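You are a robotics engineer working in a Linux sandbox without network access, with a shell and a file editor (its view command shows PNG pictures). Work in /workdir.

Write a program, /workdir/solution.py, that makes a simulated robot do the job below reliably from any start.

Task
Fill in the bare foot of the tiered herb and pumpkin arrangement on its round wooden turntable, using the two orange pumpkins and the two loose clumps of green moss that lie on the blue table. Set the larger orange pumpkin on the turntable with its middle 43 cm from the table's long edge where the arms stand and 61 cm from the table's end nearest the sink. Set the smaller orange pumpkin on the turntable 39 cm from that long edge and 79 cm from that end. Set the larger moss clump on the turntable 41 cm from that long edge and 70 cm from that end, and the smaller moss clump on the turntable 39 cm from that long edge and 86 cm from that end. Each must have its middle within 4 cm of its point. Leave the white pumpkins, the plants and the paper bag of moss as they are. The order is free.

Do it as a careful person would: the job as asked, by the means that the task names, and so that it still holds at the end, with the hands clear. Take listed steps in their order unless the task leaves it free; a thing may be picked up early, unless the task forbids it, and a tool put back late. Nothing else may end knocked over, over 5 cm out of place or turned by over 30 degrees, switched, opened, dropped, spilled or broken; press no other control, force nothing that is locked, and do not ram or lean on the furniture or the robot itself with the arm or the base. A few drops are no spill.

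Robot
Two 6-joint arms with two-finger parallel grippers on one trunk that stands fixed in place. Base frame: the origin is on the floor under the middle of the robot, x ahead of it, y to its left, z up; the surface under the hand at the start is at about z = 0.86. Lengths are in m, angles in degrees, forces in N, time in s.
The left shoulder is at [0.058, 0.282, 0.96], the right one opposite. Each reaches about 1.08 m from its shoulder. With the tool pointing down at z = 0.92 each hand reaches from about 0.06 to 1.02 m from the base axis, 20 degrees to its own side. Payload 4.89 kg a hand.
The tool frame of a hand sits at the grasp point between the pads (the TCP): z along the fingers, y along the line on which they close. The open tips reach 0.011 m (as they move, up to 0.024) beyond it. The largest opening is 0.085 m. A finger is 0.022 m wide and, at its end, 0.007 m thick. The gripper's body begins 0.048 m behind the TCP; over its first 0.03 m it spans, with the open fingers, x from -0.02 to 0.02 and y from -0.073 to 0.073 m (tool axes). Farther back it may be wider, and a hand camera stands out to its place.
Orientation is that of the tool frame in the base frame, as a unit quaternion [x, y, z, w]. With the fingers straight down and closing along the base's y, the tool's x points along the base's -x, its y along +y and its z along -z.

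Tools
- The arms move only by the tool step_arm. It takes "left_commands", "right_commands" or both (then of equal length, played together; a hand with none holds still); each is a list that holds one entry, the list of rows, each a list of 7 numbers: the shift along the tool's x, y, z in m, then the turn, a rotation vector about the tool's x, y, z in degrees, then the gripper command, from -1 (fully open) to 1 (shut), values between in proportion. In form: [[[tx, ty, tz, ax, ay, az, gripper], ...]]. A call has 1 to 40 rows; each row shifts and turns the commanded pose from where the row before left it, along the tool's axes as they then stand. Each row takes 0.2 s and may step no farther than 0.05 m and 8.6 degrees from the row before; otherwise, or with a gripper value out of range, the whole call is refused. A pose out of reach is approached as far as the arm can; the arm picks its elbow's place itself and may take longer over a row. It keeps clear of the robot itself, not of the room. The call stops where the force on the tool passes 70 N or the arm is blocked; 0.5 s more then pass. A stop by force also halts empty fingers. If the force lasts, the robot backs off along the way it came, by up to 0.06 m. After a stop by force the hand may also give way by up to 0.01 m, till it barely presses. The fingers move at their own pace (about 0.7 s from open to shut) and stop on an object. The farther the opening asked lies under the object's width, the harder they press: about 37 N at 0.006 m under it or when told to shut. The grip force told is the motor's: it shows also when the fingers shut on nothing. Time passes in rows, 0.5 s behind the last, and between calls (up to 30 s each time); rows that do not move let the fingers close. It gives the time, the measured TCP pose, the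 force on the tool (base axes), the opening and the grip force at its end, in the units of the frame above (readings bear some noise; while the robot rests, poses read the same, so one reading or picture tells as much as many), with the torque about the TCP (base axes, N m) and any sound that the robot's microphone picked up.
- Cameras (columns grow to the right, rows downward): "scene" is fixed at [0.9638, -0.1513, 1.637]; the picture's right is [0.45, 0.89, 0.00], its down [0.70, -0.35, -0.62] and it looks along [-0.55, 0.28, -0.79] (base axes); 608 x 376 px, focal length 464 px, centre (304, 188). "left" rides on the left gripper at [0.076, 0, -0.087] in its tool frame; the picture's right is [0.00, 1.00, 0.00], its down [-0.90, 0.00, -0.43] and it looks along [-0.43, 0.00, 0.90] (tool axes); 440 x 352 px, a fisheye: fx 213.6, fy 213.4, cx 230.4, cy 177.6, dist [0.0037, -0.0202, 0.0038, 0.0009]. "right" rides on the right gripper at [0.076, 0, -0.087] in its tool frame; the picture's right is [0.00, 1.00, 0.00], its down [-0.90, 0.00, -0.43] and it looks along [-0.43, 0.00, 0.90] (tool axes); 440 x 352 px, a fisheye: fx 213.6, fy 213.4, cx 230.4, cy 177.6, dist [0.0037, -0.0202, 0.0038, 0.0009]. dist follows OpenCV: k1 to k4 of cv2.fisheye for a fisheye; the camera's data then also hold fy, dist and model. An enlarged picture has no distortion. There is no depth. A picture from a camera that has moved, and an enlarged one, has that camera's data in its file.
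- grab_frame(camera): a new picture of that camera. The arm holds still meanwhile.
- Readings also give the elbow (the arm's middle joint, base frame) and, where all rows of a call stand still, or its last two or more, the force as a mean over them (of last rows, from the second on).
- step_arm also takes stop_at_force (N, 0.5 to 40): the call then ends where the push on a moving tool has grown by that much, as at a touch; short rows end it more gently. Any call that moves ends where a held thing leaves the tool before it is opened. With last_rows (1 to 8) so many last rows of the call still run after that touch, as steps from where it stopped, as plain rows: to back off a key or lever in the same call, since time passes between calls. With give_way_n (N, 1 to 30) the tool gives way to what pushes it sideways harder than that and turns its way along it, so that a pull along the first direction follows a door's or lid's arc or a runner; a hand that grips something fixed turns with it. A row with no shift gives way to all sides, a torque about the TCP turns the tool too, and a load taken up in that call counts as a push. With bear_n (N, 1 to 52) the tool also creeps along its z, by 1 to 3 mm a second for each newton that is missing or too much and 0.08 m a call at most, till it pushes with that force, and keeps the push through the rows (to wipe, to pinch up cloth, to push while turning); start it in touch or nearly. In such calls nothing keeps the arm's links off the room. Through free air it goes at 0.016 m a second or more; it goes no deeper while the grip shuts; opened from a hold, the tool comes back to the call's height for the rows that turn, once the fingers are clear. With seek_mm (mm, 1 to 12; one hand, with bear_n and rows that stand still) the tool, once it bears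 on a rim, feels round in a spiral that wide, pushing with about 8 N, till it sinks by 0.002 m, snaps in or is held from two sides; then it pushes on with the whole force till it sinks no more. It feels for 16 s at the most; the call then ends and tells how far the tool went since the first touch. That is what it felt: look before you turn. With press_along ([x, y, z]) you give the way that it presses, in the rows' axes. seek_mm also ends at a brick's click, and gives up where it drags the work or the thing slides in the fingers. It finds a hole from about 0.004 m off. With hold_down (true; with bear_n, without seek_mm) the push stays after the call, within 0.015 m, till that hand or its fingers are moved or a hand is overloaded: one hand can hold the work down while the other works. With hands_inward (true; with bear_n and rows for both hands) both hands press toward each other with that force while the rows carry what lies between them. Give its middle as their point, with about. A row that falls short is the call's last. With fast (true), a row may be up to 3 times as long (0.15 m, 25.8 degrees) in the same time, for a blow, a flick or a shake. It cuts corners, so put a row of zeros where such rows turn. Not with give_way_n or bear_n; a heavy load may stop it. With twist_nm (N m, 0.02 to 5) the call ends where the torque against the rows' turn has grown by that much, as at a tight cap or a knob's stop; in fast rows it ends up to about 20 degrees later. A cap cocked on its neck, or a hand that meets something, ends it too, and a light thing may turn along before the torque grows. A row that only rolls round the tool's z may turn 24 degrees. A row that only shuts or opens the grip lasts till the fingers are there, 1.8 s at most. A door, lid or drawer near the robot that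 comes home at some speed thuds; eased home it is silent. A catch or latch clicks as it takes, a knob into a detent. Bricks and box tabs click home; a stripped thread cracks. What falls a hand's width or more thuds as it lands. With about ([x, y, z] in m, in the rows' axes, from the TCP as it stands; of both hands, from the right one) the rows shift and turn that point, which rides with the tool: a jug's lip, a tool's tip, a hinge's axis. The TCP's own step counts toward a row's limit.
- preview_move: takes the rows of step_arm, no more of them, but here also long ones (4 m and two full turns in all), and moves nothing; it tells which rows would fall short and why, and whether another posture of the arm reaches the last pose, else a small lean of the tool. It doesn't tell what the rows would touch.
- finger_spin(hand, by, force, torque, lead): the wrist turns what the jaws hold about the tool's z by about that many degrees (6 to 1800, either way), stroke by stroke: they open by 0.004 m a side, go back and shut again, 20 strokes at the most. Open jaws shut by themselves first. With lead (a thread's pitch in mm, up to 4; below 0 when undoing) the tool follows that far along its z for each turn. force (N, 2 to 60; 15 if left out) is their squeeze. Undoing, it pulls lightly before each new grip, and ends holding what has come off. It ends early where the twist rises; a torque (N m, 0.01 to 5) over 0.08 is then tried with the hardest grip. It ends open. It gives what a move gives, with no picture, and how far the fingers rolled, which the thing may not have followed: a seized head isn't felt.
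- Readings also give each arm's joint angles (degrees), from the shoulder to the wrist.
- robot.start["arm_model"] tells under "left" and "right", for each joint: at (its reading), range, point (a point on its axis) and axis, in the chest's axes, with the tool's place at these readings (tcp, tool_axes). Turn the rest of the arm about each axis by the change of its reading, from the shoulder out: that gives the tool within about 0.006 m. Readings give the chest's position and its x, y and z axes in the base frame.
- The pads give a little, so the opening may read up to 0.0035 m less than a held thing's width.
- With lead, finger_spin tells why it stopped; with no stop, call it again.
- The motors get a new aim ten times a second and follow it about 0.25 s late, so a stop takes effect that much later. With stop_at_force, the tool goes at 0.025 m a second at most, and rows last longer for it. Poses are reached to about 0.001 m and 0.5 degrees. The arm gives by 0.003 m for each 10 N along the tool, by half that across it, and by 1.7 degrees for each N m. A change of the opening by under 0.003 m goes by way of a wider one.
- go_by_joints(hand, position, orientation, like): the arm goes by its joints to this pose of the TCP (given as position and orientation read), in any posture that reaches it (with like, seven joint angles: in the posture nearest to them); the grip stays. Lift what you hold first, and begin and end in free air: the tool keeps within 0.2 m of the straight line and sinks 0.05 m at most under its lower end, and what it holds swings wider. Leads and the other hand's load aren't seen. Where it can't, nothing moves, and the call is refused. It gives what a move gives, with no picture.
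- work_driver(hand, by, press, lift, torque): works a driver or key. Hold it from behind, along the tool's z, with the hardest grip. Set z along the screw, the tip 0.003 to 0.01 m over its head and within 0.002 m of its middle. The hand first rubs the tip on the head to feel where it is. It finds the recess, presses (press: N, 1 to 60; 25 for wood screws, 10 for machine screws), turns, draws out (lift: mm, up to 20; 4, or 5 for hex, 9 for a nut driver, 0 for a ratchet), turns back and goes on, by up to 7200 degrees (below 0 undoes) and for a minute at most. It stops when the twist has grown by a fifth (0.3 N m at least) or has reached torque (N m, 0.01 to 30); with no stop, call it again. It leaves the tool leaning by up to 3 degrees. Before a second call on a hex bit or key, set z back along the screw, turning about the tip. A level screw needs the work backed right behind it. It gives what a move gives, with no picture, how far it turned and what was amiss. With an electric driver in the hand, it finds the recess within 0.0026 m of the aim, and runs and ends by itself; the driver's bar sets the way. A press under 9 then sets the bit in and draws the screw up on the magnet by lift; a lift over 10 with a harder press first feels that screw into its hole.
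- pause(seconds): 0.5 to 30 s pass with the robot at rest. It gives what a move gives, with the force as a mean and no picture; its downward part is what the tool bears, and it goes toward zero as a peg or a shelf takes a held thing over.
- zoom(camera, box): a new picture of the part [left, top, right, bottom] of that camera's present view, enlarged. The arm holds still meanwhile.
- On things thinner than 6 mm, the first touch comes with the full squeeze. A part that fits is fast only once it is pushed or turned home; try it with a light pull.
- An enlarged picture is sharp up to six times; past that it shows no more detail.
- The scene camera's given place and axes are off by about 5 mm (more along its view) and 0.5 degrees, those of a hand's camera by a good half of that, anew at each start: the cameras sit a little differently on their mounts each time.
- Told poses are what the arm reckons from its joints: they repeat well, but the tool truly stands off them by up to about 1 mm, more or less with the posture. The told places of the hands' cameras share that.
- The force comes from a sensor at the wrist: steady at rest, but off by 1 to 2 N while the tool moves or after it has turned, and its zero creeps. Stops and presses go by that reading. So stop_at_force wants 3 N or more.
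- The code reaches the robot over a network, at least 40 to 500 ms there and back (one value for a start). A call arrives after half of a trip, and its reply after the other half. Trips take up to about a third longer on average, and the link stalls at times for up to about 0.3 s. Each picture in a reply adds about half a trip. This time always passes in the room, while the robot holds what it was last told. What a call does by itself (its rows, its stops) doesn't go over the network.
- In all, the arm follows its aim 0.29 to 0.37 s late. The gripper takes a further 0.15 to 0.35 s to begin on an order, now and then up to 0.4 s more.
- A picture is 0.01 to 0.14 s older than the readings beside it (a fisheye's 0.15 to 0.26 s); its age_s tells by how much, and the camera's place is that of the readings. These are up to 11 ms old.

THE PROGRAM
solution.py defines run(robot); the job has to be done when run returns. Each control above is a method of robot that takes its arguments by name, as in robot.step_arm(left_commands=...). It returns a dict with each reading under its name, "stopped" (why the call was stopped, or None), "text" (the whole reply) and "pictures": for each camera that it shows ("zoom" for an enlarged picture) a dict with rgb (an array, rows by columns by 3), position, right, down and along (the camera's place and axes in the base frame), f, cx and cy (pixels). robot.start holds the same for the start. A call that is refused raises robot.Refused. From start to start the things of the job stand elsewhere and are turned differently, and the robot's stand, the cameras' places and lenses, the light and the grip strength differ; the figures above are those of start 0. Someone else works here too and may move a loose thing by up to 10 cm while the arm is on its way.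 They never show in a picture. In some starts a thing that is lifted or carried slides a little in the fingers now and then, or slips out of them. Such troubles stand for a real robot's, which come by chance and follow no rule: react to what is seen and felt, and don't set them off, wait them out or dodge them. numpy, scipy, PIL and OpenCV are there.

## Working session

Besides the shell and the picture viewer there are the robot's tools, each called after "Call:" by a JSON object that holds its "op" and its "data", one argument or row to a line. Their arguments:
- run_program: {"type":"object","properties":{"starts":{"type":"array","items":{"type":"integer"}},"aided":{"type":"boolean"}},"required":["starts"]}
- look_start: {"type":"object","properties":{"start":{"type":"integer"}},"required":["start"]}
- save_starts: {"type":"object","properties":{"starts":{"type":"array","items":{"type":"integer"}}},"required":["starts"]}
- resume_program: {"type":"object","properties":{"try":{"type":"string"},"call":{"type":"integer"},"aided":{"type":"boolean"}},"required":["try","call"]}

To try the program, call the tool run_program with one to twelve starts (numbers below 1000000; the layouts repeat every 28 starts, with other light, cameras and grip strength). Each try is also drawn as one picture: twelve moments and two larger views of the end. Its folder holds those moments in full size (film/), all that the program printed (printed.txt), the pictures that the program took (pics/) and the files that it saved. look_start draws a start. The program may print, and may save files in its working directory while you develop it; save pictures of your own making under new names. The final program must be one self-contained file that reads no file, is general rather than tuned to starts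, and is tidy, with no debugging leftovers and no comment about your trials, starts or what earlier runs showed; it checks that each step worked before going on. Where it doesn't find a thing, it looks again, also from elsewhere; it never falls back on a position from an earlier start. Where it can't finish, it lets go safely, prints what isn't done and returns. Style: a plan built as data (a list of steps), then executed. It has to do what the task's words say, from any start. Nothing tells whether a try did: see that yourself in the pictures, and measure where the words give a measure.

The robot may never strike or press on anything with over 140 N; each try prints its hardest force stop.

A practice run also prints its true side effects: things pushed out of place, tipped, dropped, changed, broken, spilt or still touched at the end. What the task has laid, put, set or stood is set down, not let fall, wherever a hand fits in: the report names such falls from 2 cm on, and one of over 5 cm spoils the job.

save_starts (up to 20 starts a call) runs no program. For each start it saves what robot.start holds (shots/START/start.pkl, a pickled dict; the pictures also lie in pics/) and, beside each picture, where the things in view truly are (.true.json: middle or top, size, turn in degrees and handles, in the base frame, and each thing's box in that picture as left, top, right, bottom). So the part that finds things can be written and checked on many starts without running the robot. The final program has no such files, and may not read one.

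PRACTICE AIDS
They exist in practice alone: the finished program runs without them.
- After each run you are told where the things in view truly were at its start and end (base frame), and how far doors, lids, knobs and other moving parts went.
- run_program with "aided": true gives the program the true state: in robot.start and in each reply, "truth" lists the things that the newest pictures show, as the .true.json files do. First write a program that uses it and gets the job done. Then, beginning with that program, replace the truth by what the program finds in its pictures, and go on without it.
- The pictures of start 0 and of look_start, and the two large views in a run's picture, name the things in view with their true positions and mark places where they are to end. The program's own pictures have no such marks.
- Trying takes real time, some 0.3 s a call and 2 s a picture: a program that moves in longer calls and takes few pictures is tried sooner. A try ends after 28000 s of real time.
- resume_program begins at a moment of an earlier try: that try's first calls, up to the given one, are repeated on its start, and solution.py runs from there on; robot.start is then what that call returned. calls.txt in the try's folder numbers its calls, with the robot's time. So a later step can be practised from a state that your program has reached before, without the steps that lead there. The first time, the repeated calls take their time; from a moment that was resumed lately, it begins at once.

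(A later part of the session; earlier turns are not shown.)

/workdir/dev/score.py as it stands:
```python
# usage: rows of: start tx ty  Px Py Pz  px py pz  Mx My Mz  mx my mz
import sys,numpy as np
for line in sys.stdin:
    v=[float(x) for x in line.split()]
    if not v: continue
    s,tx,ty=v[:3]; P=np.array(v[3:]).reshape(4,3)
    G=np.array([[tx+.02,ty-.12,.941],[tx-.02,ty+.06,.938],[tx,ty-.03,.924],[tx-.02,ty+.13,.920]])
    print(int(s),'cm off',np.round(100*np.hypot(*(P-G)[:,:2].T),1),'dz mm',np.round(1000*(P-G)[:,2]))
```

```bash
cd /workdir && python3 dev/score.py <<'E'
207 .675 .22 .696 .102 .941 .661 .28 .938 .674 .19 .924 .659 .349 .92
208 .675 .17 .694 .043 .941 .663 .224 .938 .675 .132 .924 .66 .293 .92
209 .675 .171 .703 .052 .941 .661 .232 .938 .684 .143 .924 .659 .302 .92
210 .725 .17 .748 .051 .941 .71 .231 .938 .729 .14 .924 .709 .3 .92
211 .675 .12 .699 .004 .941 .66 .182 .938 .678 .093 .924 .656 .253 .92
212 .625 .17 .646 .042 .941 .611 .225 .938 .626 .13 .924 .611 .292 .92
213 .675 .17 .699 .045 .941 .662 .227 .938 .684 .135 .924 .663 .295 .92
214 .625 .12 .655 .006 .941 .612 .186 .938 .637 .096 .924 .613 .255 .92
E
```

```text
207 cm off [0.2 0.6 0.1 0.4] dz mm [0. 0. 0. 0.]
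208 cm off [0.7 1.  0.8 0.9] dz mm [0. 0. 0. 0.]
209 cm off [0.8 0.6 0.9 0.4] dz mm [0. 0. 0. 0.]
210 cm off [0.3 0.5 0.4 0.4] dz mm [0. 0. 0. 0.]
211 cm off [0.6 0.5 0.4 0.3] dz mm [0. 0. 0. 0.]
212 cm off [0.8 0.8 1.  1. ] dz mm [0. 0. 0. 0.]
213 cm off [0.6 0.8 1.  0.9] dz mm [0. 0. 0. 0.]
214 cm off [1.2 0.9 1.3 0.9] dz mm [0. 0. 0. 0.]
```

Call:
{"op": "run_program", "data": {
  "starts": [215,216,217,218,219,220,221]
}}

```text
start 215: the program ran to its end; ended at 154 s after 119 calls; force stops 0; side effects: none; picture: runs/025_start215/film.png
truly, at the start (base frame, m): mini pumpkin middle [0.512, 0.001, 0.891], turned -90.0 degrees; turntable front top [0.675, 0.17, 0.91], turned -90.0 degrees; mini pumpkin middle [0.393, 0.275, 0.888], turned -42.0 degrees; moss clump middle [0.569, -0.16, 0.874]; moss clump middle [0.479, 0.45, 0.87]; mini pumpkin middle [0.66, -0.29, 0.893], turned -27.0 degrees; sage sprig middle [0.836, 0.364, 1.16], turned to -0.1 degrees (shut 0.0, open 80.0); sage sprig middle [0.85, 0.351, 1.212], turned to -0.1 degrees (shut 0.0, open 80.0); marjoram sprig middle [0.859, 0.34, 1.174], turned to -0.0 degrees (shut 0.0, open 80.0); wire vine sprig middle [0.85, 0.337, 1.086], turned to 0.0 degrees (shut 0.0, open 80.0); wire vine sprig middle [0.813, 0.311, 1.029], turned to 0.0 degrees (shut 0.0, open 80.0); oregano sprig middle [0.86, 0.408, 1.052], turned to 0.0 degrees (shut 0.0, open 80.0); oregano sprig middle [0.879, 0.426, 1.093], turned to -0.1 degrees (shut 0.0, open 80.0); nursery pot middle [0.733, 0.517, 0.906], turned -178.0 degrees; wire vine sprig middle [0.849, 0.296, 1.124], turned to 0.0 degrees (shut 0.0, open 80.0); wire vine sprig middle [0.822, 0.314, 1.032], turned to 0.0 degrees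 (shut 0.0, open 80.0)
truly, at the end (base frame, m): mini pumpkin middle [0.702, 0.05, 0.941], turned -86.0 degrees; turntable front top [0.675, 0.17, 0.91], turned -90.0 degrees; mini pumpkin middle [0.663, 0.232, 0.938], turned -42.0 degrees; moss clump middle [0.677, 0.138, 0.924]; moss clump middle [0.661, 0.299, 0.92]; ball of twine middle [0.63, 0.72, 0.895], turned -90.0 degrees; mini pumpkin middle [0.611, -0.46, 0.893], turned -166.0 degrees
truly, parts that move: sage sprig turns from 0 (shut) to 80 (open) degrees: -0.1 at the start, -0.1 to -0.1 on the way, -0.1 at the end; sage sprig turns from 0 (shut) to 80 (open) degrees: -0.1 at the start, -0.1 to -0.1 on the way, -0.1 at the end; marjoram sprig turns from 0 (shut) to 80 (open) degrees: -0 at the start, -0 to -0 on the way, 0 at the end; wire vine sprig turns from 0 (shut) to 80 (open) degrees: 0 at the start, 0 to 0 on the way, 0 at the end; wire vine sprig turns from 0 (shut) to 80 (open) degrees: 0 at the start, 0 to 0 on the way, 0 at the end; oregano sprig turns from 0 (shut) to 80 (open) degrees: 0 at the start, -0.1 to 0 on the way, 0 at the end; wire vine sprig turns from 0 (shut) to 80 (open) degrees: 0 at the start, 0 to 0 on the way, 0 at the end; wire vine sprig turns from 0 (shut) to 80 (open) degrees: 0 at the start, 0 to 0 on the way, 0 at the end
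The larger orange pumpkin: it has moved.
Done: the larger moss clump is 0.4 cm from its point.
Done: the smaller moss clump is 0.1 cm from its point.
Done: the larger orange pumpkin is 0.2 cm from its point.
Done: the smaller orange pumpkin is 0.3 cm from its point.

start 216: the program ran to its end; ended at 190 s after 112 calls; force stops 0; side effects: none; picture: runs/025_start216/film.png
truly, at the start (base frame, m): mini pumpkin middle [0.489, -0.123, 0.891], turned -177.0 degrees; turntable front top [0.675, 0.17, 0.91], turned -90.0 degrees; mini pumpkin middle [0.379, 0.251, 0.888], turned 12.0 degrees; moss clump middle [0.569, -0.16, 0.874]; moss clump middle [0.479, 0.45, 0.87]; sage sprig middle [0.836, 0.364, 1.16], turned to -0.1 degrees (shut 0.0, open 80.0); sage sprig middle [0.85, 0.351, 1.212], turned to -0.1 degrees (shut 0.0, open 80.0); wire vine sprig middle [0.791, 0.213, 1.017], turned to 0.0 degrees (shut 0.0, open 80.0); wire vine sprig middle [0.813, 0.311, 1.029], turned to 0.0 degrees (shut 0.0, open 80.0); wire vine sprig middle [0.849, 0.296, 1.124], turned to 0.0 degrees (shut 0.0, open 80.0); wire vine sprig middle [0.776, 0.297, 0.962], turned to 0.0 degrees (shut 0.0, open 80.0); marjoram sprig middle [0.859, 0.339, 1.174], turned to -0.0 degrees (shut 0.0, open 80.0); wire vine sprig middle [0.822, 0.314, 1.032], turned to 0.0 degrees (shut 0.0, open 80.0); wire vine sprig middle [0.823, 0.219, 1.062], turned to 0.0 degrees (shut 0.0, open 80.0); wire vine sprig middle [0.855, 0.285, 1.13], turned to -0.0 degrees (shut 0.0, open 80.0); wire vine sprig middle [0.827, 0.309, 1.028], turned to -0.0 degrees (shut 0.0, open 80.0)
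truly, at the end (base frame, m): mini pumpkin middle [0.699, 0.047, 0.941], turned -178.0 degrees; turntable front top [0.675, 0.17, 0.91], turned -90.0 degrees; mini pumpkin middle [0.661, 0.227, 0.938], turned 13.0 degrees; moss clump middle [0.679, 0.136, 0.924]; moss clump middle [0.661, 0.297, 0.92]; mini pumpkin middle [0.611, -0.46, 0.893], turned -166.0 degrees; ball of twine middle [0.63, 0.72, 0.895], turned -90.0 degrees
truly, parts that move: sage sprig turns from 0 (shut) to 80 (open) degrees: -0.1 at the start, -0.1 to -0.1 on the way, -0.1 at the end; sage sprig turns from 0 (shut) to 80 (open) degrees: -0.1 at the start, -0.1 to -0.1 on the way, -0.1 at the end; wire vine sprig turns from 0 (shut) to 80 (open) degrees: 0 at the start, 0 to 0 on the way, 0 at the end; wire vine sprig turns from 0 (shut) to 80 (open) degrees: 0 at the start, 0 to 0 on the way, 0 at the end; wire vine sprig turns from 0 (shut) to 80 (open) degrees: 0 at the start, 0 to 0 on the way, 0 at the end; wire vine sprig turns from 0 (shut) to 80 (open) degrees: 0 at the start, 0 to 0 on the way, 0 at the end; marjoram sprig turns from 0 (shut) to 80 (open) degrees: -0 at the start, -0 to -0 on the way, 0 at the end; wire vine sprig turns from 0 (shut) to 80 (open) degrees: 0 at the start, 0 to 0 on the way, 0 at the end
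Done: the larger moss clump is 0.1 cm from its point.
Done: the smaller moss clump is 0.3 cm from its point.
Done: the larger orange pumpkin is 0.5 cm from its point.
Done: the smaller orange pumpkin is 0.2 cm from its point.

start 217: the program ran to its end; ended at 173 s after 112 calls; force stops 0; side effects: none; picture: runs/025_start217/film.png
truly, at the start (base frame, m): mini pumpkin middle [0.472, -0.034, 0.891], turned -3.0 degrees; turntable front top [0.675, 0.17, 0.91], turned -90.0 degrees; mini pumpkin middle [0.322, 0.253, 0.888], turned -135.0 degrees; moss clump middle [0.569, -0.16, 0.874]; moss clump middle [0.479, 0.45, 0.87]; sage sprig middle [0.836, 0.364, 1.16], turned to -0.1 degrees (shut 0.0, open 80.0); wire vine sprig middle [0.813, 0.311, 1.029], turned to 0.0 degrees (shut 0.0, open 80.0); sage sprig middle [0.85, 0.351, 1.212], turned to -0.1 degrees (shut 0.0, open 80.0); wire vine sprig middle [0.85, 0.337, 1.086], turned to 0.0 degrees (shut 0.0, open 80.0); wire vine sprig middle [0.822, 0.314, 1.032], turned to 0.0 degrees (shut 0.0, open 80.0); marjoram sprig middle [0.859, 0.34, 1.174], turned to -0.0 degrees (shut 0.0, open 80.0); oregano sprig middle [0.86, 0.408, 1.052], turned to 0.0 degrees (shut 0.0, open 80.0); oregano sprig middle [0.858, 0.422, 1.036], turned to 0.0 degrees (shut 0.0, open 80.0); wire vine sprig middle [0.824, 0.322, 1.01], turned to 0.0 degrees (shut 0.0, open 80.0); wire vine sprig middle [0.827, 0.309, 1.028], turned to -0.0 degrees (shut 0.0, open 80.0); oregano sprig middle [0.855, 0.436, 1.022], turned to -0.0 degrees (shut 0.0, open 80.0)
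truly, at the end (base frame, m): mini pumpkin middle [0.697, 0.05, 0.941], turned -3.0 degrees; turntable front top [0.675, 0.17, 0.91], turned -90.0 degrees; mini pumpkin middle [0.661, 0.228, 0.938], turned -135.0 degrees; moss clump middle [0.679, 0.138, 0.924]; moss clump middle [0.66, 0.299, 0.92]; mini pumpkin middle [0.611, -0.46, 0.893], turned -166.0 degrees; ball of twine middle [0.63, 0.72, 0.895], turned -90.0 degrees
truly, parts that move: sage sprig turns from 0 (shut) to 80 (open) degrees: -0.1 at the start, -0.1 to -0.1 on the way, -0.1 at the end; wire vine sprig turns from 0 (shut) to 80 (open) degrees: 0 at the start, 0 to 0 on the way, 0 at the end; sage sprig turns from 0 (shut) to 80 (open) degrees: -0.1 at the start, -0.1 to -0.1 on the way, -0.1 at the end; wire vine sprig turns from 0 (shut) to 80 (open) degrees: 0 at the start, 0 to 0 on the way, 0 at the end; wire vine sprig turns from 0 (shut) to 80 (open) degrees: 0 at the start, 0 to 0 on the way, 0 at the end; marjoram sprig turns from 0 (shut) to 80 (open) degrees: -0 at the start, -0 to -0 on the way, 0 at the end; oregano sprig turns from 0 (shut) to 80 (open) degrees: 0 at the start, 0 to 0 on the way, 0 at the end; oregano sprig turns from 0 (shut) to 80 (open) degrees: 0 at the start, 0 to 0 on the way, 0 at the end
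Done: the larger moss clump is 0.1 cm from its point.
Done: the smaller moss clump is 0.1 cm from its point.
Done: the larger orange pumpkin is 0.2 cm from its point.
Done: the smaller orange pumpkin is 0.0 cm from its point.

start 218: the program ran to its end; ended at 177 s after 111 calls; force stops 0; side effects: none; picture: runs/025_start218/film.png
truly, at the start (base frame, m): mini pumpkin middle [0.484, -0.087, 0.891], turned -86.0 degrees; turntable front top [0.675, 0.22, 0.91], turned -90.0 degrees; mini pumpkin middle [0.389, 0.331, 0.888], turned -85.0 degrees; moss clump middle [0.569, -0.11, 0.874]; moss clump middle [0.479, 0.5, 0.87]; sage sprig middle [0.836, 0.414, 1.16], turned to -0.1 degrees (shut 0.0, open 80.0); nursery pot middle [0.733, 0.567, 0.906], turned -178.0 degrees; sage sprig middle [0.85, 0.401, 1.212], turned to -0.1 degrees (shut 0.0, open 80.0); oregano sprig middle [0.86, 0.458, 1.052], turned to 0.0 degrees (shut 0.0, open 80.0); oregano sprig middle [0.879, 0.476, 1.093], turned to -0.1 degrees (shut 0.0, open 80.0); oregano sprig middle [0.855, 0.486, 1.022], turned to -0.0 degrees (shut 0.0, open 80.0); oregano sprig middle [0.858, 0.472, 1.036], turned to 0.0 degrees (shut 0.0, open 80.0); wire vine sprig middle [0.85, 0.387, 1.086], turned to 0.0 degrees (shut 0.0, open 80.0); oregano sprig middle [0.849, 0.509, 0.992], turned to -0.1 degrees (shut 0.0, open 80.0); oregano sprig middle [0.87, 0.478, 1.04], turned to 0.0 degrees (shut 0.0, open 80.0); oregano sprig middle [0.884, 0.522, 1.057], turned to -0.1 degrees (shut 0.0, open 80.0)
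truly, at the end (base frame, m): mini pumpkin middle [0.697, 0.1, 0.941], turned -87.0 degrees; turntable front top [0.675, 0.22, 0.91], turned -90.0 degrees; mini pumpkin middle [0.663, 0.282, 0.938], turned -82.0 degrees; moss clump middle [0.676, 0.189, 0.924]; moss clump middle [0.662, 0.348, 0.92]; ball of twine middle [0.63, 0.77, 0.895], turned -90.0 degrees; mini pumpkin middle [0.611, -0.41, 0.893], turned -166.0 degrees
truly, parts that move: sage sprig turns from 0 (shut) to 80 (open) degrees: -0.1 at the start, -0.1 to -0.1 on the way, -0.1 at the end; sage sprig turns from 0 (shut) to 80 (open) degrees: -0.1 at the start, -0.1 to -0.1 on the way, -0.1 at the end; oregano sprig turns from 0 (shut) to 80 (open) degrees: 0 at the start, -0.1 to 0 on the way, 0 at the end; oregano sprig turns from 0 (shut) to 80 (open) degrees: -0 at the start, -0 to -0 on the way, 0 at the end; oregano sprig turns from 0 (shut) to 80 (open) degrees: 0 at the start, 0 to 0 on the way, 0 at the end; wire vine sprig turns from 0 (shut) to 80 (open) degrees: 0 at the start, 0 to 0 on the way, 0 at the end; oregano sprig turns from 0 (shut) to 80 (open) degrees: -0.1 at the start, -0.1 to -0 on the way, -0 at the end; oregano sprig turns from 0 (shut) to 80 (open) degrees: 0 at the start, 0 to 0 on the way, 0 at the end
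Done: the larger moss clump is 0.7 cm from its point.
Done: the smaller moss clump is 0.8 cm from its point.
Done: the larger orange pumpkin is 0.8 cm from its point.
Done: the smaller orange pumpkin is 0.5 cm from its point.

start 219: the program ran to its end; ended at 162 s after 109 calls; force stops 0; side effects: none; picture: runs/025_start219/film.png
truly, at the start (base frame, m): mini pumpkin middle [0.406, 0.086, 0.891], turned -89.0 degrees; mini pumpkin middle [0.384, 0.311, 0.888], turned -22.0 degrees; moss clump middle [0.619, -0.11, 0.874]; moss clump middle [0.529, 0.5, 0.87]; wire vine sprig middle [0.826, 0.347, 0.962], turned to 0.0 degrees (shut 0.0, open 80.0); mini pumpkin middle [0.71, -0.24, 0.893], turned -27.0 degrees; wire vine sprig middle [0.841, 0.263, 1.017], turned to 0.0 degrees (shut 0.0, open 80.0); sage sprig middle [0.886, 0.414, 1.16], turned to -0.1 degrees (shut 0.0, open 80.0); nursery pot middle [0.783, 0.567, 0.906], turned -178.0 degrees; mini pumpkin middle [0.83, 0.296, 0.942], turned -82.0 degrees; wire vine sprig middle [0.875, 0.391, 0.995], turned to 0.0 degrees (shut 0.0, open 80.0); wire vine sprig middle [0.888, 0.335, 1.048], turned to -0.0 degrees (shut 0.0, open 80.0); wire vine sprig middle [0.873, 0.269, 1.062], turned to 0.0 degrees (shut 0.0, open 80.0); wire vine sprig middle [0.899, 0.346, 1.124], turned to 0.0 degrees (shut 0.0, open 80.0); wire vine sprig middle [0.87, 0.263, 1.042], turned to 0.0 degrees (shut 0.0, open 80.0); sage sprig middle [0.9, 0.401, 1.212], turned to -0.1 degrees (shut 0.0, open 80.0)
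truly, at the end (base frame, m): mini pumpkin middle [0.746, 0.093, 0.941], turned -89.0 degrees; turntable front top [0.725, 0.22, 0.91], turned -90.0 degrees; mini pumpkin middle [0.71, 0.274, 0.938], turned -21.0 degrees; moss clump middle [0.726, 0.183, 0.924]; moss clump middle [0.708, 0.343, 0.92]
truly, parts that move: wire vine sprig turns from 0 (shut) to 80 (open) degrees: 0 at the start, 0 to 0 on the way, 0 at the end; wire vine sprig turns from 0 (shut) to 80 (open) degrees: 0 at the start, 0 to 0 on the way, 0 at the end; sage sprig turns from 0 (shut) to 80 (open) degrees: -0.1 at the start, -0.1 to -0.1 on the way, -0.1 at the end; wire vine sprig turns from 0 (shut) to 80 (open) degrees: 0 at the start, 0 to 0 on the way, 0 at the end; wire vine sprig turns from 0 (shut) to 80 (open) degrees: -0 at the start, -0 to -0 on the way, -0 at the end; wire vine sprig turns from 0 (shut) to 80 (open) degrees: 0 at the start, 0 to 0 on the way, 0 at the end; wire vine sprig turns from 0 (shut) to 80 (open) degrees: 0 at the start, 0 to 0 on the way, 0 at the end; wire vine sprig turns from 0 (shut) to 80 (open) degrees: 0 at the start, 0 to 0 on the way, 0 at the end
Done: the larger moss clump is 0.1 cm from its point.
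Done: the smaller moss clump is 0.1 cm from its point.
Done: the larger orange pumpkin is 0.2 cm from its point.
Done: the smaller orange pumpkin is 0.2 cm from its point.

start 220: the program ran to its end; ended at 177 s after 130 calls; force stops 0; side effects: none; picture: runs/025_start220/film.png
truly, at the start (base frame, m): mini pumpkin middle [0.503, -0.148, 0.891], turned 0.0 degrees; turntable front top [0.675, 0.12, 0.91], turned -90.0 degrees; mini pumpkin middle [0.457, 0.209, 0.888], turned 54.0 degrees; moss clump middle [0.569, -0.21, 0.874]; moss clump middle [0.479, 0.4, 0.87]; nursery pot middle [0.733, 0.467, 0.906], turned -178.0 degrees; oregano sprig middle [0.86, 0.358, 1.052], turned to 0.0 degrees (shut 0.0, open 80.0); oregano sprig middle [0.855, 0.386, 1.022], turned to -0.0 degrees (shut 0.0, open 80.0); oregano sprig middle [0.858, 0.372, 1.036], turned to 0.0 degrees (shut 0.0, open 80.0); oregano sprig middle [0.849, 0.409, 0.992], turned to -0.1 degrees (shut 0.0, open 80.0); oregano sprig middle [0.87, 0.378, 1.04], turned to 0.0 degrees (shut 0.0, open 80.0); oregano sprig middle [0.881, 0.393, 1.058], turned to -0.0 degrees (shut 0.0, open 80.0); oregano sprig middle [0.884, 0.422, 1.057], turned to -0.1 degrees (shut 0.0, open 80.0); wire vine sprig middle [0.85, 0.287, 1.086], turned to 0.0 degrees (shut 0.0, open 80.0); marjoram sprig middle [0.859, 0.29, 1.174], turned to -0.0 degrees (shut 0.0, open 80.0); oregano sprig middle [0.881, 0.401, 1.043], turned to -0.0 degrees (shut 0.0, open 80.0)
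truly, at the end (base frame, m): mini pumpkin middle [0.699, -0.002, 0.944], turned 13.0 degrees; turntable front top [0.675, 0.12, 0.91], turned -90.0 degrees; mini pumpkin middle [0.66, 0.175, 0.938], turned 53.0 degrees; moss clump middle [0.68, 0.083, 0.924]; moss clump middle [0.658, 0.243, 0.92]; mini pumpkin middle [0.611, -0.51, 0.893], turned -166.0 degrees; ball of twine middle [0.63, 0.67, 0.895], turned -90.0 degrees
truly, parts that move: oregano sprig turns from 0 (shut) to 80 (open) degrees: 0 at the start, 0 to 0 on the way, 0 at the end; oregano sprig turns from 0 (shut) to 80 (open) degrees: -0 at the start, -0 to -0 on the way, -0 at the end; oregano sprig turns from 0 (shut) to 80 (open) degrees: 0 at the start, 0 to 0 on the way, 0 at the end; oregano sprig turns from 0 (shut) to 80 (open) degrees: -0.1 at the start, -0.1 to -0 on the way, -0 at the end; oregano sprig turns from 0 (shut) to 80 (open) degrees: 0 at the start, 0 to 0 on the way, 0 at the end; oregano sprig turns from 0 (shut) to 80 (open) degrees: -0 at the start, -0 to -0 on the way, -0 at the end; oregano sprig turns from 0 (shut) to 80 (open) degrees: -0.1 at the start, -0.1 to -0.1 on the way, -0.1 at the end; wire vine sprig turns from 0 (shut) to 80 (open) degrees: 0 at the start, 0 to 0.1 on the way, 0.1 at the end
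The larger orange pumpkin: it slipped out of the fingers.
Done: the larger moss clump is 0.5 cm from its point.
Done: the smaller moss clump is 0.5 cm from its point.
Done: the larger orange pumpkin is 0.6 cm from its point.
Done: the smaller orange pumpkin is 0.3 cm from its point.

start 221: the program ran to its end; ended at 154 s after 108 calls; force stops 0; side effects: none; picture: runs/025_start221/film.png
truly, at the start (base frame, m): mini pumpkin middle [0.528, 0.051, 0.891], turned -90.0 degrees; turntable front top [0.625, 0.22, 0.91], turned -90.0 degrees; mini pumpkin middle [0.347, 0.291, 0.888], turned 78.0 degrees; moss clump middle [0.519, -0.11, 0.874]; moss clump middle [0.429, 0.5, 0.87]; mini pumpkin middle [0.61, -0.24, 0.893], turned -27.0 degrees; sage sprig middle [0.786, 0.414, 1.16], turned to -0.1 degrees (shut 0.0, open 80.0); wire vine sprig middle [0.763, 0.361, 1.029], turned to 0.0 degrees (shut 0.0, open 80.0); wire vine sprig middle [0.726, 0.347, 0.962], turned to 0.0 degrees (shut 0.0, open 80.0); wire vine sprig middle [0.772, 0.364, 1.032], turned to 0.0 degrees (shut 0.0, open 80.0); marjoram sprig middle [0.809, 0.39, 1.174], turned to -0.0 degrees (shut 0.0, open 80.0); wire vine sprig middle [0.741, 0.263, 1.017], turned to 0.0 degrees (shut 0.0, open 80.0); wire vine sprig middle [0.8, 0.387, 1.086], turned to 0.0 degrees (shut 0.0, open 80.0); wire vine sprig middle [0.777, 0.359, 1.028], turned to -0.0 degrees (shut 0.0, open 80.0); mini pumpkin middle [0.79, 0.067, 0.941], turned -90.0 degrees; wire vine sprig middle [0.774, 0.372, 1.01], turned to 0.0 degrees (shut 0.0, open 80.0)
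truly, at the end (base frame, m): mini pumpkin middle [0.651, 0.1, 0.941], turned -92.0 degrees; turntable front top [0.625, 0.22, 0.91], turned -90.0 degrees; mini pumpkin middle [0.613, 0.28, 0.938], turned 78.0 degrees; moss clump middle [0.628, 0.188, 0.924]; moss clump middle [0.615, 0.348, 0.92]; ball of twine middle [0.58, 0.77, 0.895], turned -90.0 degrees; mini pumpkin middle [0.561, -0.41, 0.893], turned -166.0 degrees; nursery pot middle [0.683, 0.567, 0.906], turned -178.0 degrees
truly, parts that move: sage sprig turns from 0 (shut) to 80 (open) degrees: -0.1 at the start, -0.1 to 0 on the way, 0 at the end; wire vine sprig turns from 0 (shut) to 80 (open) degrees: 0 at the start, 0 to 0 on the way, 0 at the end; wire vine sprig turns from 0 (shut) to 80 (open) degrees: 0 at the start, 0 to 0 on the way, 0 at the end; wire vine sprig turns from 0 (shut) to 80 (open) degrees: 0 at the start, 0 to 0 on the way, 0 at the end; marjoram sprig turns from 0 (shut) to 80 (open) degrees: -0 at the start, -0 to -0 on the way, 0 at the end; wire vine sprig turns from 0 (shut) to 80 (open) degrees: 0 at the start, 0 to 0 on the way, 0 at the end; wire vine sprig turns from 0 (shut) to 80 (open) degrees: 0 at the start, 0 to 0 on the way, 0 at the end; wire vine sprig turns from 0 (shut) to 80 (open) degrees: -0 at the start, -0 to -0 on the way, 0 at the end
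Done: the larger moss clump is 0.5 cm from its point.
Done: the smaller moss clump is 0.9 cm from its point.
Done: the larger orange pumpkin is 0.4 cm from its point.
Done: the smaller orange pumpkin is 0.5 cm from its point.
```

Call:
{"op": "run_program", "data": {
  "starts": [222,223,224,225,226,227,228]
}}

```text
start 222: the program ran to its end; ended at 324 s after 213 calls; force stops 0; side effects: none; picture: runs/026_start222/film.png
truly, at the start (base frame, m): mini pumpkin middle [0.481, -0.019, 0.891], turned -90.0 degrees; turntable front top [0.675, 0.12, 0.91], turned -90.0 degrees; mini pumpkin middle [0.306, 0.17, 0.888], turned -50.0 degrees; moss clump middle [0.569, -0.21, 0.874]; moss clump middle [0.479, 0.4, 0.87]; sage sprig middle [0.836, 0.314, 1.16], turned to -0.1 degrees (shut 0.0, open 80.0); nursery pot middle [0.733, 0.467, 0.906], turned -178.0 degrees; wire vine sprig middle [0.813, 0.261, 1.029], turned to 0.0 degrees (shut 0.0, open 80.0); wire vine sprig middle [0.822, 0.264, 1.032], turned to 0.0 degrees (shut 0.0, open 80.0); wire vine sprig middle [0.776, 0.247, 0.962], turned to 0.0 degrees (shut 0.0, open 80.0); sage sprig middle [0.85, 0.301, 1.212], turned to -0.1 degrees (shut 0.0, open 80.0); wire vine sprig middle [0.824, 0.272, 1.01], turned to 0.0 degrees (shut 0.0, open 80.0); wire vine sprig middle [0.825, 0.291, 0.995], turned to 0.0 degrees (shut 0.0, open 80.0); oregano sprig middle [0.858, 0.372, 1.036], turned to 0.0 degrees (shut 0.0, open 80.0); oregano sprig middle [0.855, 0.386, 1.022], turned to -0.0 degrees (shut 0.0, open 80.0); wire vine sprig middle [0.827, 0.259, 1.028], turned to -0.0 degrees (shut 0.0, open 80.0)
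truly, at the end (base frame, m): mini pumpkin middle [0.696, 0.003, 0.941], turned -90.0 degrees; turntable front top [0.675, 0.12, 0.91], turned -90.0 degrees; mini pumpkin middle [0.659, 0.181, 0.938], turned 128.0 degrees; moss clump middle [0.679, 0.091, 0.924]; moss clump middle [0.662, 0.251, 0.92]; mini pumpkin middle [0.611, -0.51, 0.893], turned -166.0 degrees; ball of twine middle [0.63, 0.67, 0.895], turned -90.0 degrees
truly, parts that move: sage sprig turns from 0 (shut) to 80 (open) degrees: -0.1 at the start, -0.1 to -0.1 on the way, -0.1 at the end; wire vine sprig turns from 0 (shut) to 80 (open) degrees: 0 at the start, 0 to 0 on the way, 0 at the end; wire vine sprig turns from 0 (shut) to 80 (open) degrees: 0 at the start, 0 to 0 on the way, 0 at the end; wire vine sprig turns from 0 (shut) to 80 (open) degrees: 0 at the start, 0 to 0 on the way, 0 at the end; sage sprig turns from 0 (shut) to 80 (open) degrees: -0.1 at the start, -0.1 to -0.1 on the way, -0.1 at the end; wire vine sprig turns from 0 (shut) to 80 (open) degrees: 0 at the start, 0 to 0 on the way, 0 at the end; oregano sprig turns from 0 (shut) to 80 (open) degrees: 0 at the start, 0 to 0 on the way, 0 at the end; oregano sprig turns from 0 (shut) to 80 (open) degrees: -0 at the start, -0 to -0 on the way, -0 at the end
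The smaller orange pumpkin: it slipped out of the fingers.
The smaller orange pumpkin: it slipped out of the fingers.
Done: the larger moss clump is 0.0 cm from its point.
Done: the smaller moss clump is 0.3 cm from its point.
Done: the larger orange pumpkin is 0.6 cm from its point.
Done: the smaller orange pumpkin is 0.1 cm from its point.

start 223: the program ran to its end; ended at 134 s after 106 calls; force stops 0; side effects: none; picture: runs/026_start223/film.png
truly, at the start (base frame, m): mini pumpkin middle [0.369, 0.119, 0.891], turned 1.0 degrees; turntable front top [0.625, 0.22, 0.91], turned -90.0 degrees; mini pumpkin middle [0.315, 0.319, 0.888], turned -42.0 degrees; moss clump middle [0.519, -0.11, 0.874]; moss clump middle [0.429, 0.5, 0.87]; sage sprig middle [0.786, 0.414, 1.16], turned to -0.1 degrees (shut 0.0, open 80.0); sage sprig middle [0.8, 0.401, 1.212], turned to -0.1 degrees (shut 0.0, open 80.0); marjoram sprig middle [0.809, 0.389, 1.174], turned to -0.0 degrees (shut 0.0, open 80.0); wire vine sprig middle [0.8, 0.386, 1.086], turned to 0.0 degrees (shut 0.0, open 80.0); wire vine sprig middle [0.799, 0.346, 1.124], turned to 0.0 degrees (shut 0.0, open 80.0); oregano sprig middle [0.829, 0.475, 1.093], turned to -0.1 degrees (shut 0.0, open 80.0); wire vine sprig middle [0.763, 0.361, 1.029], turned to 0.0 degrees (shut 0.0, open 80.0); oregano sprig middle [0.81, 0.457, 1.052], turned to 0.0 degrees (shut 0.0, open 80.0); wire vine sprig middle [0.772, 0.364, 1.032], turned to 0.0 degrees (shut 0.0, open 80.0); wire vine sprig middle [0.805, 0.335, 1.13], turned to -0.0 degrees (shut 0.0, open 80.0); oregano sprig middle [0.809, 0.471, 1.036], turned to 0.0 degrees (shut 0.0, open 80.0)
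truly, at the end (base frame, m): mini pumpkin middle [0.648, 0.097, 0.941], turned 1.0 degrees; turntable front top [0.625, 0.22, 0.91], turned -90.0 degrees; mini pumpkin middle [0.609, 0.278, 0.938], turned -43.0 degrees; moss clump middle [0.631, 0.185, 0.924]; moss clump middle [0.609, 0.346, 0.92]; ball of twine middle [0.58, 0.77, 0.895], turned -90.0 degrees; mini pumpkin middle [0.561, -0.41, 0.893], turned -166.0 degrees; nursery pot middle [0.683, 0.567, 0.906], turned -178.0 degrees
truly, parts that move: sage sprig turns from 0 (shut) to 80 (open) degrees: -0.1 at the start, -0.1 to -0.1 on the way, -0.1 at the end; sage sprig turns from 0 (shut) to 80 (open) degrees: -0.1 at the start, -0.1 to -0.1 on the way, -0.1 at the end; marjoram sprig turns from 0 (shut) to 80 (open) degrees: -0 at the start, -0 to -0 on the way, 0 at the end; wire vine sprig turns from 0 (shut) to 80 (open) degrees: 0 at the start, 0 to 0 on the way, 0 at the end; wire vine sprig turns from 0 (shut) to 80 (open) degrees: 0 at the start, 0 to 0 on the way, 0 at the end; oregano sprig turns from 0 (shut) to 80 (open) degrees: -0.1 at the start, -0.1 to 0 on the way, 0 at the end; wire vine sprig turns from 0 (shut) to 80 (open) degrees: 0 at the start, 0 to 0 on the way, 0 at the end; wire vine sprig turns from 0 (shut) to 80 (open) degrees: 0 at the start, 0 to 0 on the way, 0 at the end
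Done: the larger moss clump is 0.3 cm from its point.
Done: the smaller moss clump is 0.1 cm from its point.
Done: the larger orange pumpkin is 0.1 cm from its point.
Done: the smaller orange pumpkin is 0.1 cm from its point.

start 224: the program ran to its end; ended at 173 s after 128 calls; force stops 0; side effects: none; picture: runs/026_start224/film.png
truly, at the start (base frame, m): mini pumpkin middle [0.454, -0.044, 0.891], turned 176.0 degrees; turntable front top [0.675, 0.12, 0.91], turned -90.0 degrees; mini pumpkin middle [0.403, 0.204, 0.888], turned -115.0 degrees; moss clump middle [0.569, -0.21, 0.874]; moss clump middle [0.479, 0.4, 0.87]; nursery pot middle [0.733, 0.467, 0.906], turned -178.0 degrees; sage sprig middle [0.836, 0.314, 1.16], turned to -0.1 degrees (shut 0.0, open 80.0); wire vine sprig middle [0.813, 0.261, 1.029], turned to 0.0 degrees (shut 0.0, open 80.0); wire vine sprig middle [0.776, 0.247, 0.962], turned to 0.0 degrees (shut 0.0, open 80.0); wire vine sprig middle [0.822, 0.264, 1.032], turned to 0.0 degrees (shut 0.0, open 80.0); oregano sprig middle [0.855, 0.386, 1.022], turned to -0.0 degrees (shut 0.0, open 80.0); wire vine sprig middle [0.825, 0.291, 0.995], turned to 0.0 degrees (shut 0.0, open 80.0); wire vine sprig middle [0.824, 0.272, 1.01], turned to 0.0 degrees (shut 0.0, open 80.0); oregano sprig middle [0.849, 0.409, 0.992], turned to -0.1 degrees (shut 0.0, open 80.0); sage sprig middle [0.85, 0.301, 1.212], turned to -0.1 degrees (shut 0.0, open 80.0); wire vine sprig middle [0.827, 0.259, 1.028], turned to -0.0 degrees (shut 0.0, open 80.0)
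truly, at the end (base frame, m): mini pumpkin middle [0.699, 0.006, 0.941], turned -179.0 degrees; turntable front top [0.675, 0.12, 0.91], turned -90.0 degrees; mini pumpkin middle [0.661, 0.188, 0.938], turned -115.0 degrees; moss clump middle [0.679, 0.097, 0.924]; moss clump middle [0.66, 0.257, 0.92]; mini pumpkin middle [0.611, -0.51, 0.893], turned -166.0 degrees; ball of twine middle [0.63, 0.67, 0.895], turned -90.0 degrees
truly, parts that move: sage sprig turns from 0 (shut) to 80 (open) degrees: -0.1 at the start, -0.1 to -0.1 on the way, -0.1 at the end; wire vine sprig turns from 0 (shut) to 80 (open) degrees: 0 at the start, 0 to 0 on the way, 0 at the end; wire vine sprig turns from 0 (shut) to 80 (open) degrees: 0 at the start, 0 to 0 on the way, 0 at the end; wire vine sprig turns from 0 (shut) to 80 (open) degrees: 0 at the start, 0 to 0 on the way, 0 at the end; oregano sprig turns from 0 (shut) to 80 (open) degrees: -0 at the start, -0 to -0 on the way, 0 at the end; wire vine sprig turns from 0 (shut) to 80 (open) degrees: 0 at the start, 0 to 0 on the way, 0 at the end; oregano sprig turns from 0 (shut) to 80 (open) degrees: -0.1 at the start, -0.1 to -0 on the way, -0 at the end; sage sprig turns from 0 (shut) to 80 (open) degrees: -0.1 at the start, -0.1 to -0.1 on the way, -0.1 at the end
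The larger orange pumpkin: it has moved.
Done: the larger moss clump is 0.2 cm from its point.
Done: the smaller moss clump is 0.0 cm from its point.
Done: the larger orange pumpkin is 0.3 cm from its point.
Done: the smaller orange pumpkin is 0.1 cm from its point.

start 225: the program ran to its end; ended at 206 s after 111 calls; force stops 0; side effects: none; picture: runs/026_start225/film.png
truly, at the start (base frame, m): mini pumpkin middle [0.385, -0.197, 0.891], turned 85.0 degrees; turntable front top [0.675, 0.12, 0.91], turned -90.0 degrees; mini pumpkin middle [0.301, 0.229, 0.888], turned -7.0 degrees; moss clump middle [0.569, -0.21, 0.874]; moss clump middle [0.479, 0.4, 0.87]; sage sprig middle [0.836, 0.314, 1.16], turned to -0.1 degrees (shut 0.0, open 80.0); sage sprig middle [0.85, 0.301, 1.212], turned to -0.1 degrees (shut 0.0, open 80.0); marjoram sprig middle [0.859, 0.29, 1.174], turned to -0.0 degrees (shut 0.0, open 80.0); wire vine sprig middle [0.813, 0.261, 1.029], turned to 0.0 degrees (shut 0.0, open 80.0); wire vine sprig middle [0.85, 0.287, 1.086], turned to 0.0 degrees (shut 0.0, open 80.0); mini pumpkin middle [0.66, -0.34, 0.893], turned -27.0 degrees; wire vine sprig middle [0.849, 0.246, 1.124], turned to 0.0 degrees (shut 0.0, open 80.0); wire vine sprig middle [0.822, 0.264, 1.032], turned to 0.0 degrees (shut 0.0, open 80.0); oregano sprig middle [0.86, 0.358, 1.052], turned to 0.0 degrees (shut 0.0, open 80.0); wire vine sprig middle [0.827, 0.259, 1.028], turned to -0.0 degrees (shut 0.0, open 80.0); wire vine sprig middle [0.855, 0.235, 1.13], turned to -0.0 degrees (shut 0.0, open 80.0)
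truly, at the end (base frame, m): mini pumpkin middle [0.698, -0.004, 0.941], turned 86.0 degrees; turntable front top [0.675, 0.12, 0.91], turned -90.0 degrees; mini pumpkin middle [0.66, 0.177, 0.938], turned -8.0 degrees; moss clump middle [0.68, 0.085, 0.924]; moss clump middle [0.659, 0.246, 0.92]; mini pumpkin middle [0.611, -0.51, 0.893], turned -166.0 degrees; ball of twine middle [0.63, 0.67, 0.895], turned -90.0 degrees
truly, parts that move: sage sprig turns from 0 (shut) to 80 (open) degrees: -0.1 at the start, -0.1 to -0.1 on the way, -0.1 at the end; sage sprig turns from 0 (shut) to 80 (open) degrees: -0.1 at the start, -0.1 to -0.1 on the way, -0.1 at the end; marjoram sprig turns from 0 (shut) to 80 (open) degrees: -0 at the start, -0 to -0 on the way, 0 at the end; wire vine sprig turns from 0 (shut) to 80 (open) degrees: 0 at the start, 0 to 0 on the way, 0 at the end; wire vine sprig turns from 0 (shut) to 80 (open) degrees: 0 at the start, 0 to 0 on the way, 0 at the end; wire vine sprig turns from 0 (shut) to 80 (open) degrees: 0 at the start, 0 to 0 on the way, 0 at the end; wire vine sprig turns from 0 (shut) to 80 (open) degrees: 0 at the start, 0 to 0 on the way, 0 at the end; oregano sprig turns from 0 (shut) to 80 (open) degrees: 0 at the start, 0 to 0 on the way, 0 at the end
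Done: the larger moss clump is 0.6 cm from its point.
Done: the smaller moss clump is 0.4 cm from its point.
Done: the larger orange pumpkin is 0.5 cm from its point.
Done: the smaller orange pumpkin is 0.3 cm from its point.

start 226: the program ran to its end; ended at 144 s after 111 calls; force stops 0; side effects: none; picture: runs/026_start226/film.png
truly, at the start (base frame, m): mini pumpkin middle [0.588, 0.001, 0.891], turned -90.0 degrees; turntable front top [0.725, 0.17, 0.91], turned -90.0 degrees; mini pumpkin middle [0.53, 0.241, 0.888], turned 8.0 degrees; moss clump middle [0.619, -0.16, 0.874]; moss clump middle [0.529, 0.45, 0.87]; sage sprig middle [0.886, 0.364, 1.16], turned to -0.1 degrees (shut 0.0, open 80.0); wire vine sprig middle [0.863, 0.311, 1.029], turned to 0.0 degrees (shut 0.0, open 80.0); sage sprig middle [0.9, 0.351, 1.212], turned to -0.1 degrees (shut 0.0, open 80.0); nursery pot middle [0.783, 0.517, 0.906], turned -178.0 degrees; wire vine sprig middle [0.872, 0.314, 1.032], turned to 0.0 degrees (shut 0.0, open 80.0); wire vine sprig middle [0.9, 0.337, 1.086], turned to 0.0 degrees (shut 0.0, open 80.0); marjoram sprig middle [0.909, 0.34, 1.174], turned to -0.0 degrees (shut 0.0, open 80.0); wire vine sprig middle [0.826, 0.297, 0.962], turned to 0.0 degrees (shut 0.0, open 80.0); oregano sprig middle [0.91, 0.408, 1.052], turned to 0.0 degrees (shut 0.0, open 80.0); wire vine sprig middle [0.874, 0.322, 1.01], turned to 0.0 degrees (shut 0.0, open 80.0); wire vine sprig middle [0.877, 0.309, 1.028], turned to -0.0 degrees (shut 0.0, open 80.0)
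truly, at the end (base frame, m): mini pumpkin middle [0.743, 0.043, 0.941], turned -90.0 degrees; turntable front top [0.725, 0.17, 0.91], turned -90.0 degrees; mini pumpkin middle [0.706, 0.225, 0.938], turned 8.0 degrees; moss clump middle [0.725, 0.134, 0.924]; moss clump middle [0.705, 0.293, 0.92]; mini pumpkin middle [0.661, -0.46, 0.893], turned -166.0 degrees; ball of twine middle [0.68, 0.72, 0.895], turned -90.0 degrees
truly, parts that move: sage sprig turns from 0 (shut) to 80 (open) degrees: -0.1 at the start, -0.1 to -0.1 on the way, -0.1 at the end; wire vine sprig turns from 0 (shut) to 80 (open) degrees: 0 at the start, 0 to 0 on the way, 0 at the end; sage sprig turns from 0 (shut) to 80 (open) degrees: -0.1 at the start, -0.1 to -0.1 on the way, -0.1 at the end; wire vine sprig turns from 0 (shut) to 80 (open) degrees: 0 at the start, 0 to 0 on the way, 0 at the end; wire vine sprig turns from 0 (shut) to 80 (open) degrees: 0 at the start, 0 to 0 on the way, 0 at the end; marjoram sprig turns from 0 (shut) to 80 (open) degrees: -0 at the start, -0 to -0 on the way, 0 at the end; wire vine sprig turns from 0 (shut) to 80 (open) degrees: 0 at the start, 0 to 0 on the way, 0 at the end; oregano sprig turns from 0 (shut) to 80 (open) degrees: 0 at the start, 0 to 0 on the way, -0 at the end
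Done: the larger moss clump is 0.2 cm from its point.
Done: the smaller moss clump is 0.3 cm from its point.
Done: the larger orange pumpkin is 0.4 cm from its point.
Done: the smaller orange pumpkin is 0.2 cm from its point.

start 227: the program ran to its end; ended at 174 s after 108 calls; force stops 0; side effects: none; picture: runs/026_start227/film.png
truly, at the start (base frame, m): mini pumpkin middle [0.563, 0.001, 0.891], turned -90.0 degrees; turntable front top [0.725, 0.17, 0.91], turned -90.0 degrees; mini pumpkin middle [0.416, 0.219, 0.888], turned -147.0 degrees; moss clump middle [0.619, -0.16, 0.874]; moss clump middle [0.529, 0.45, 0.87]; sage sprig middle [0.886, 0.364, 1.16], turned to -0.1 degrees (shut 0.0, open 80.0); wire vine sprig middle [0.863, 0.311, 1.029], turned to 0.0 degrees (shut 0.0, open 80.0); wire vine sprig middle [0.872, 0.314, 1.032], turned to 0.0 degrees (shut 0.0, open 80.0); wire vine sprig middle [0.826, 0.297, 0.962], turned to 0.0 degrees (shut 0.0, open 80.0); nursery pot middle [0.783, 0.517, 0.906], turned -178.0 degrees; wire vine sprig middle [0.874, 0.322, 1.01], turned to 0.0 degrees (shut 0.0, open 80.0); wire vine sprig middle [0.875, 0.341, 0.995], turned to 0.0 degrees (shut 0.0, open 80.0); wire vine sprig middle [0.877, 0.309, 1.028], turned to -0.0 degrees (shut 0.0, open 80.0); wire vine sprig middle [0.9, 0.336, 1.086], turned to 0.0 degrees (shut 0.0, open 80.0); oregano sprig middle [0.91, 0.407, 1.052], turned to 0.0 degrees (shut 0.0, open 80.0); oregano sprig middle [0.909, 0.421, 1.036], turned to 0.0 degrees (shut 0.0, open 80.0)
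truly, at the end (base frame, m): mini pumpkin middle [0.748, 0.044, 0.941], turned -90.0 degrees; turntable front top [0.725, 0.17, 0.91], turned -90.0 degrees; mini pumpkin middle [0.711, 0.224, 0.938], turned -147.0 degrees; moss clump middle [0.726, 0.132, 0.924]; moss clump middle [0.711, 0.294, 0.92]; mini pumpkin middle [0.661, -0.46, 0.893], turned -166.0 degrees; ball of twine middle [0.68, 0.72, 0.895], turned -90.0 degrees
truly, parts that move: sage sprig turns from 0 (shut) to 80 (open) degrees: -0.1 at the start, -0.1 to 0 on the way, -0.1 at the end; wire vine sprig turns from 0 (shut) to 80 (open) degrees: 0 at the start, 0 to 0 on the way, 0 at the end; wire vine sprig turns from 0 (shut) to 80 (open) degrees: 0 at the start, 0 to 0 on the way, 0 at the end; wire vine sprig turns from 0 (shut) to 80 (open) degrees: 0 at the start, 0 to 0 on the way, 0 at the end; wire vine sprig turns from 0 (shut) to 80 (open) degrees: 0 at the start, 0 to 0 on the way, 0 at the end; wire vine sprig turns from 0 (shut) to 80 (open) degrees: -0 at the start, -0 to -0 on the way, 0 at the end; wire vine sprig turns from 0 (shut) to 80 (open) degrees: 0 at the start, 0 to 0 on the way, 0 at the end; oregano sprig turns from 0 (shut) to 80 (open) degrees: 0 at the start, 0 to 0 on the way, 0 at the end
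Done: the larger moss clump is 0.0 cm from its point.
Done: the smaller moss clump is 0.3 cm from its point.
Done: the larger orange pumpkin is 0.2 cm from its point.
Done: the smaller orange pumpkin is 0.2 cm from its point.

start 228: the program ran to its end; ended at 331 s after 195 calls; force stops 0; side effects: none; picture: runs/026_start228/film.png
truly, at the start (base frame, m): mini pumpkin middle [0.619, -0.049, 0.891], turned -90.0 degrees; turntable front top [0.725, 0.12, 0.91], turned -90.0 degrees; mini pumpkin middle [0.424, 0.177, 0.888], turned -58.0 degrees; moss clump middle [0.619, -0.21, 0.874]; moss clump middle [0.529, 0.4, 0.87]; mini pumpkin middle [0.71, -0.34, 0.893], turned -27.0 degrees; wire vine sprig middle [0.826, 0.247, 0.962], turned to 0.0 degrees (shut 0.0, open 80.0); nursery pot middle [0.783, 0.467, 0.906], turned -178.0 degrees; wire vine sprig middle [0.863, 0.261, 1.029], turned to 0.0 degrees (shut 0.0, open 80.0); sage sprig middle [0.886, 0.314, 1.16], turned to -0.1 degrees (shut 0.0, open 80.0); wire vine sprig middle [0.872, 0.264, 1.032], turned to 0.0 degrees (shut 0.0, open 80.0); wire vine sprig middle [0.874, 0.272, 1.01], turned to 0.0 degrees (shut 0.0, open 80.0); wire vine sprig middle [0.877, 0.259, 1.028], turned to -0.0 degrees (shut 0.0, open 80.0); wire vine sprig middle [0.875, 0.291, 0.995], turned to 0.0 degrees (shut 0.0, open 80.0); wire vine sprig middle [0.841, 0.163, 1.017], turned to 0.0 degrees (shut 0.0, open 80.0); wire vine sprig middle [0.872, 0.25, 0.998], turned to 0.0 degrees (shut 0.0, open 80.0)
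truly, at the end (base frame, m): mini pumpkin middle [0.75, -0.009, 0.941], turned -92.0 degrees; turntable front top [0.725, 0.121, 0.91], turned -90.0 degrees; mini pumpkin middle [0.714, 0.172, 0.938], turned -156.0 degrees; moss clump middle [0.73, 0.08, 0.924]; moss clump middle [0.707, 0.24, 0.92]; mini pumpkin middle [0.661, -0.51, 0.893], turned -166.0 degrees; ball of twine middle [0.68, 0.67, 0.895], turned -90.0 degrees
truly, parts that move: wire vine sprig turns from 0 (shut) to 80 (open) degrees: 0 at the start, 0 to 0 on the way, 0 at the end; wire vine sprig turns from 0 (shut) to 80 (open) degrees: 0 at the start, 0 to 0 on the way, 0 at the end; sage sprig turns from 0 (shut) to 80 (open) degrees: -0.1 at the start, -0.1 to -0 on the way, 0 at the end; wire vine sprig turns from 0 (shut) to 80 (open) degrees: 0 at the start, 0 to 0 on the way, 0 at the end; wire vine sprig turns from 0 (shut) to 80 (open) degrees: 0 at the start, 0 to 0 on the way, 0 at the end; wire vine sprig turns from 0 (shut) to 80 (open) degrees: -0 at the start, -0 to -0 on the way, 0 at the end; wire vine sprig turns from 0 (shut) to 80 (open) degrees: 0 at the start, 0 to 0 on the way, 0 at the end; wire vine sprig turns from 0 (shut) to 80 (open) degrees: 0 at the start, 0 to 0 on the way, 0 at the end
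The smaller orange pumpkin: it slipped out of the fingers.
The smaller orange pumpkin: it slipped out of the fingers.
The smaller orange pumpkin: it slipped out of the fingers.
Done: the larger moss clump is 0.7 cm from its point.
Done: the smaller moss clump is 0.3 cm from its point.
Done: the larger orange pumpkin is 0.6 cm from its point.
Done: the smaller orange pumpkin is 0.7 cm from its point.
```

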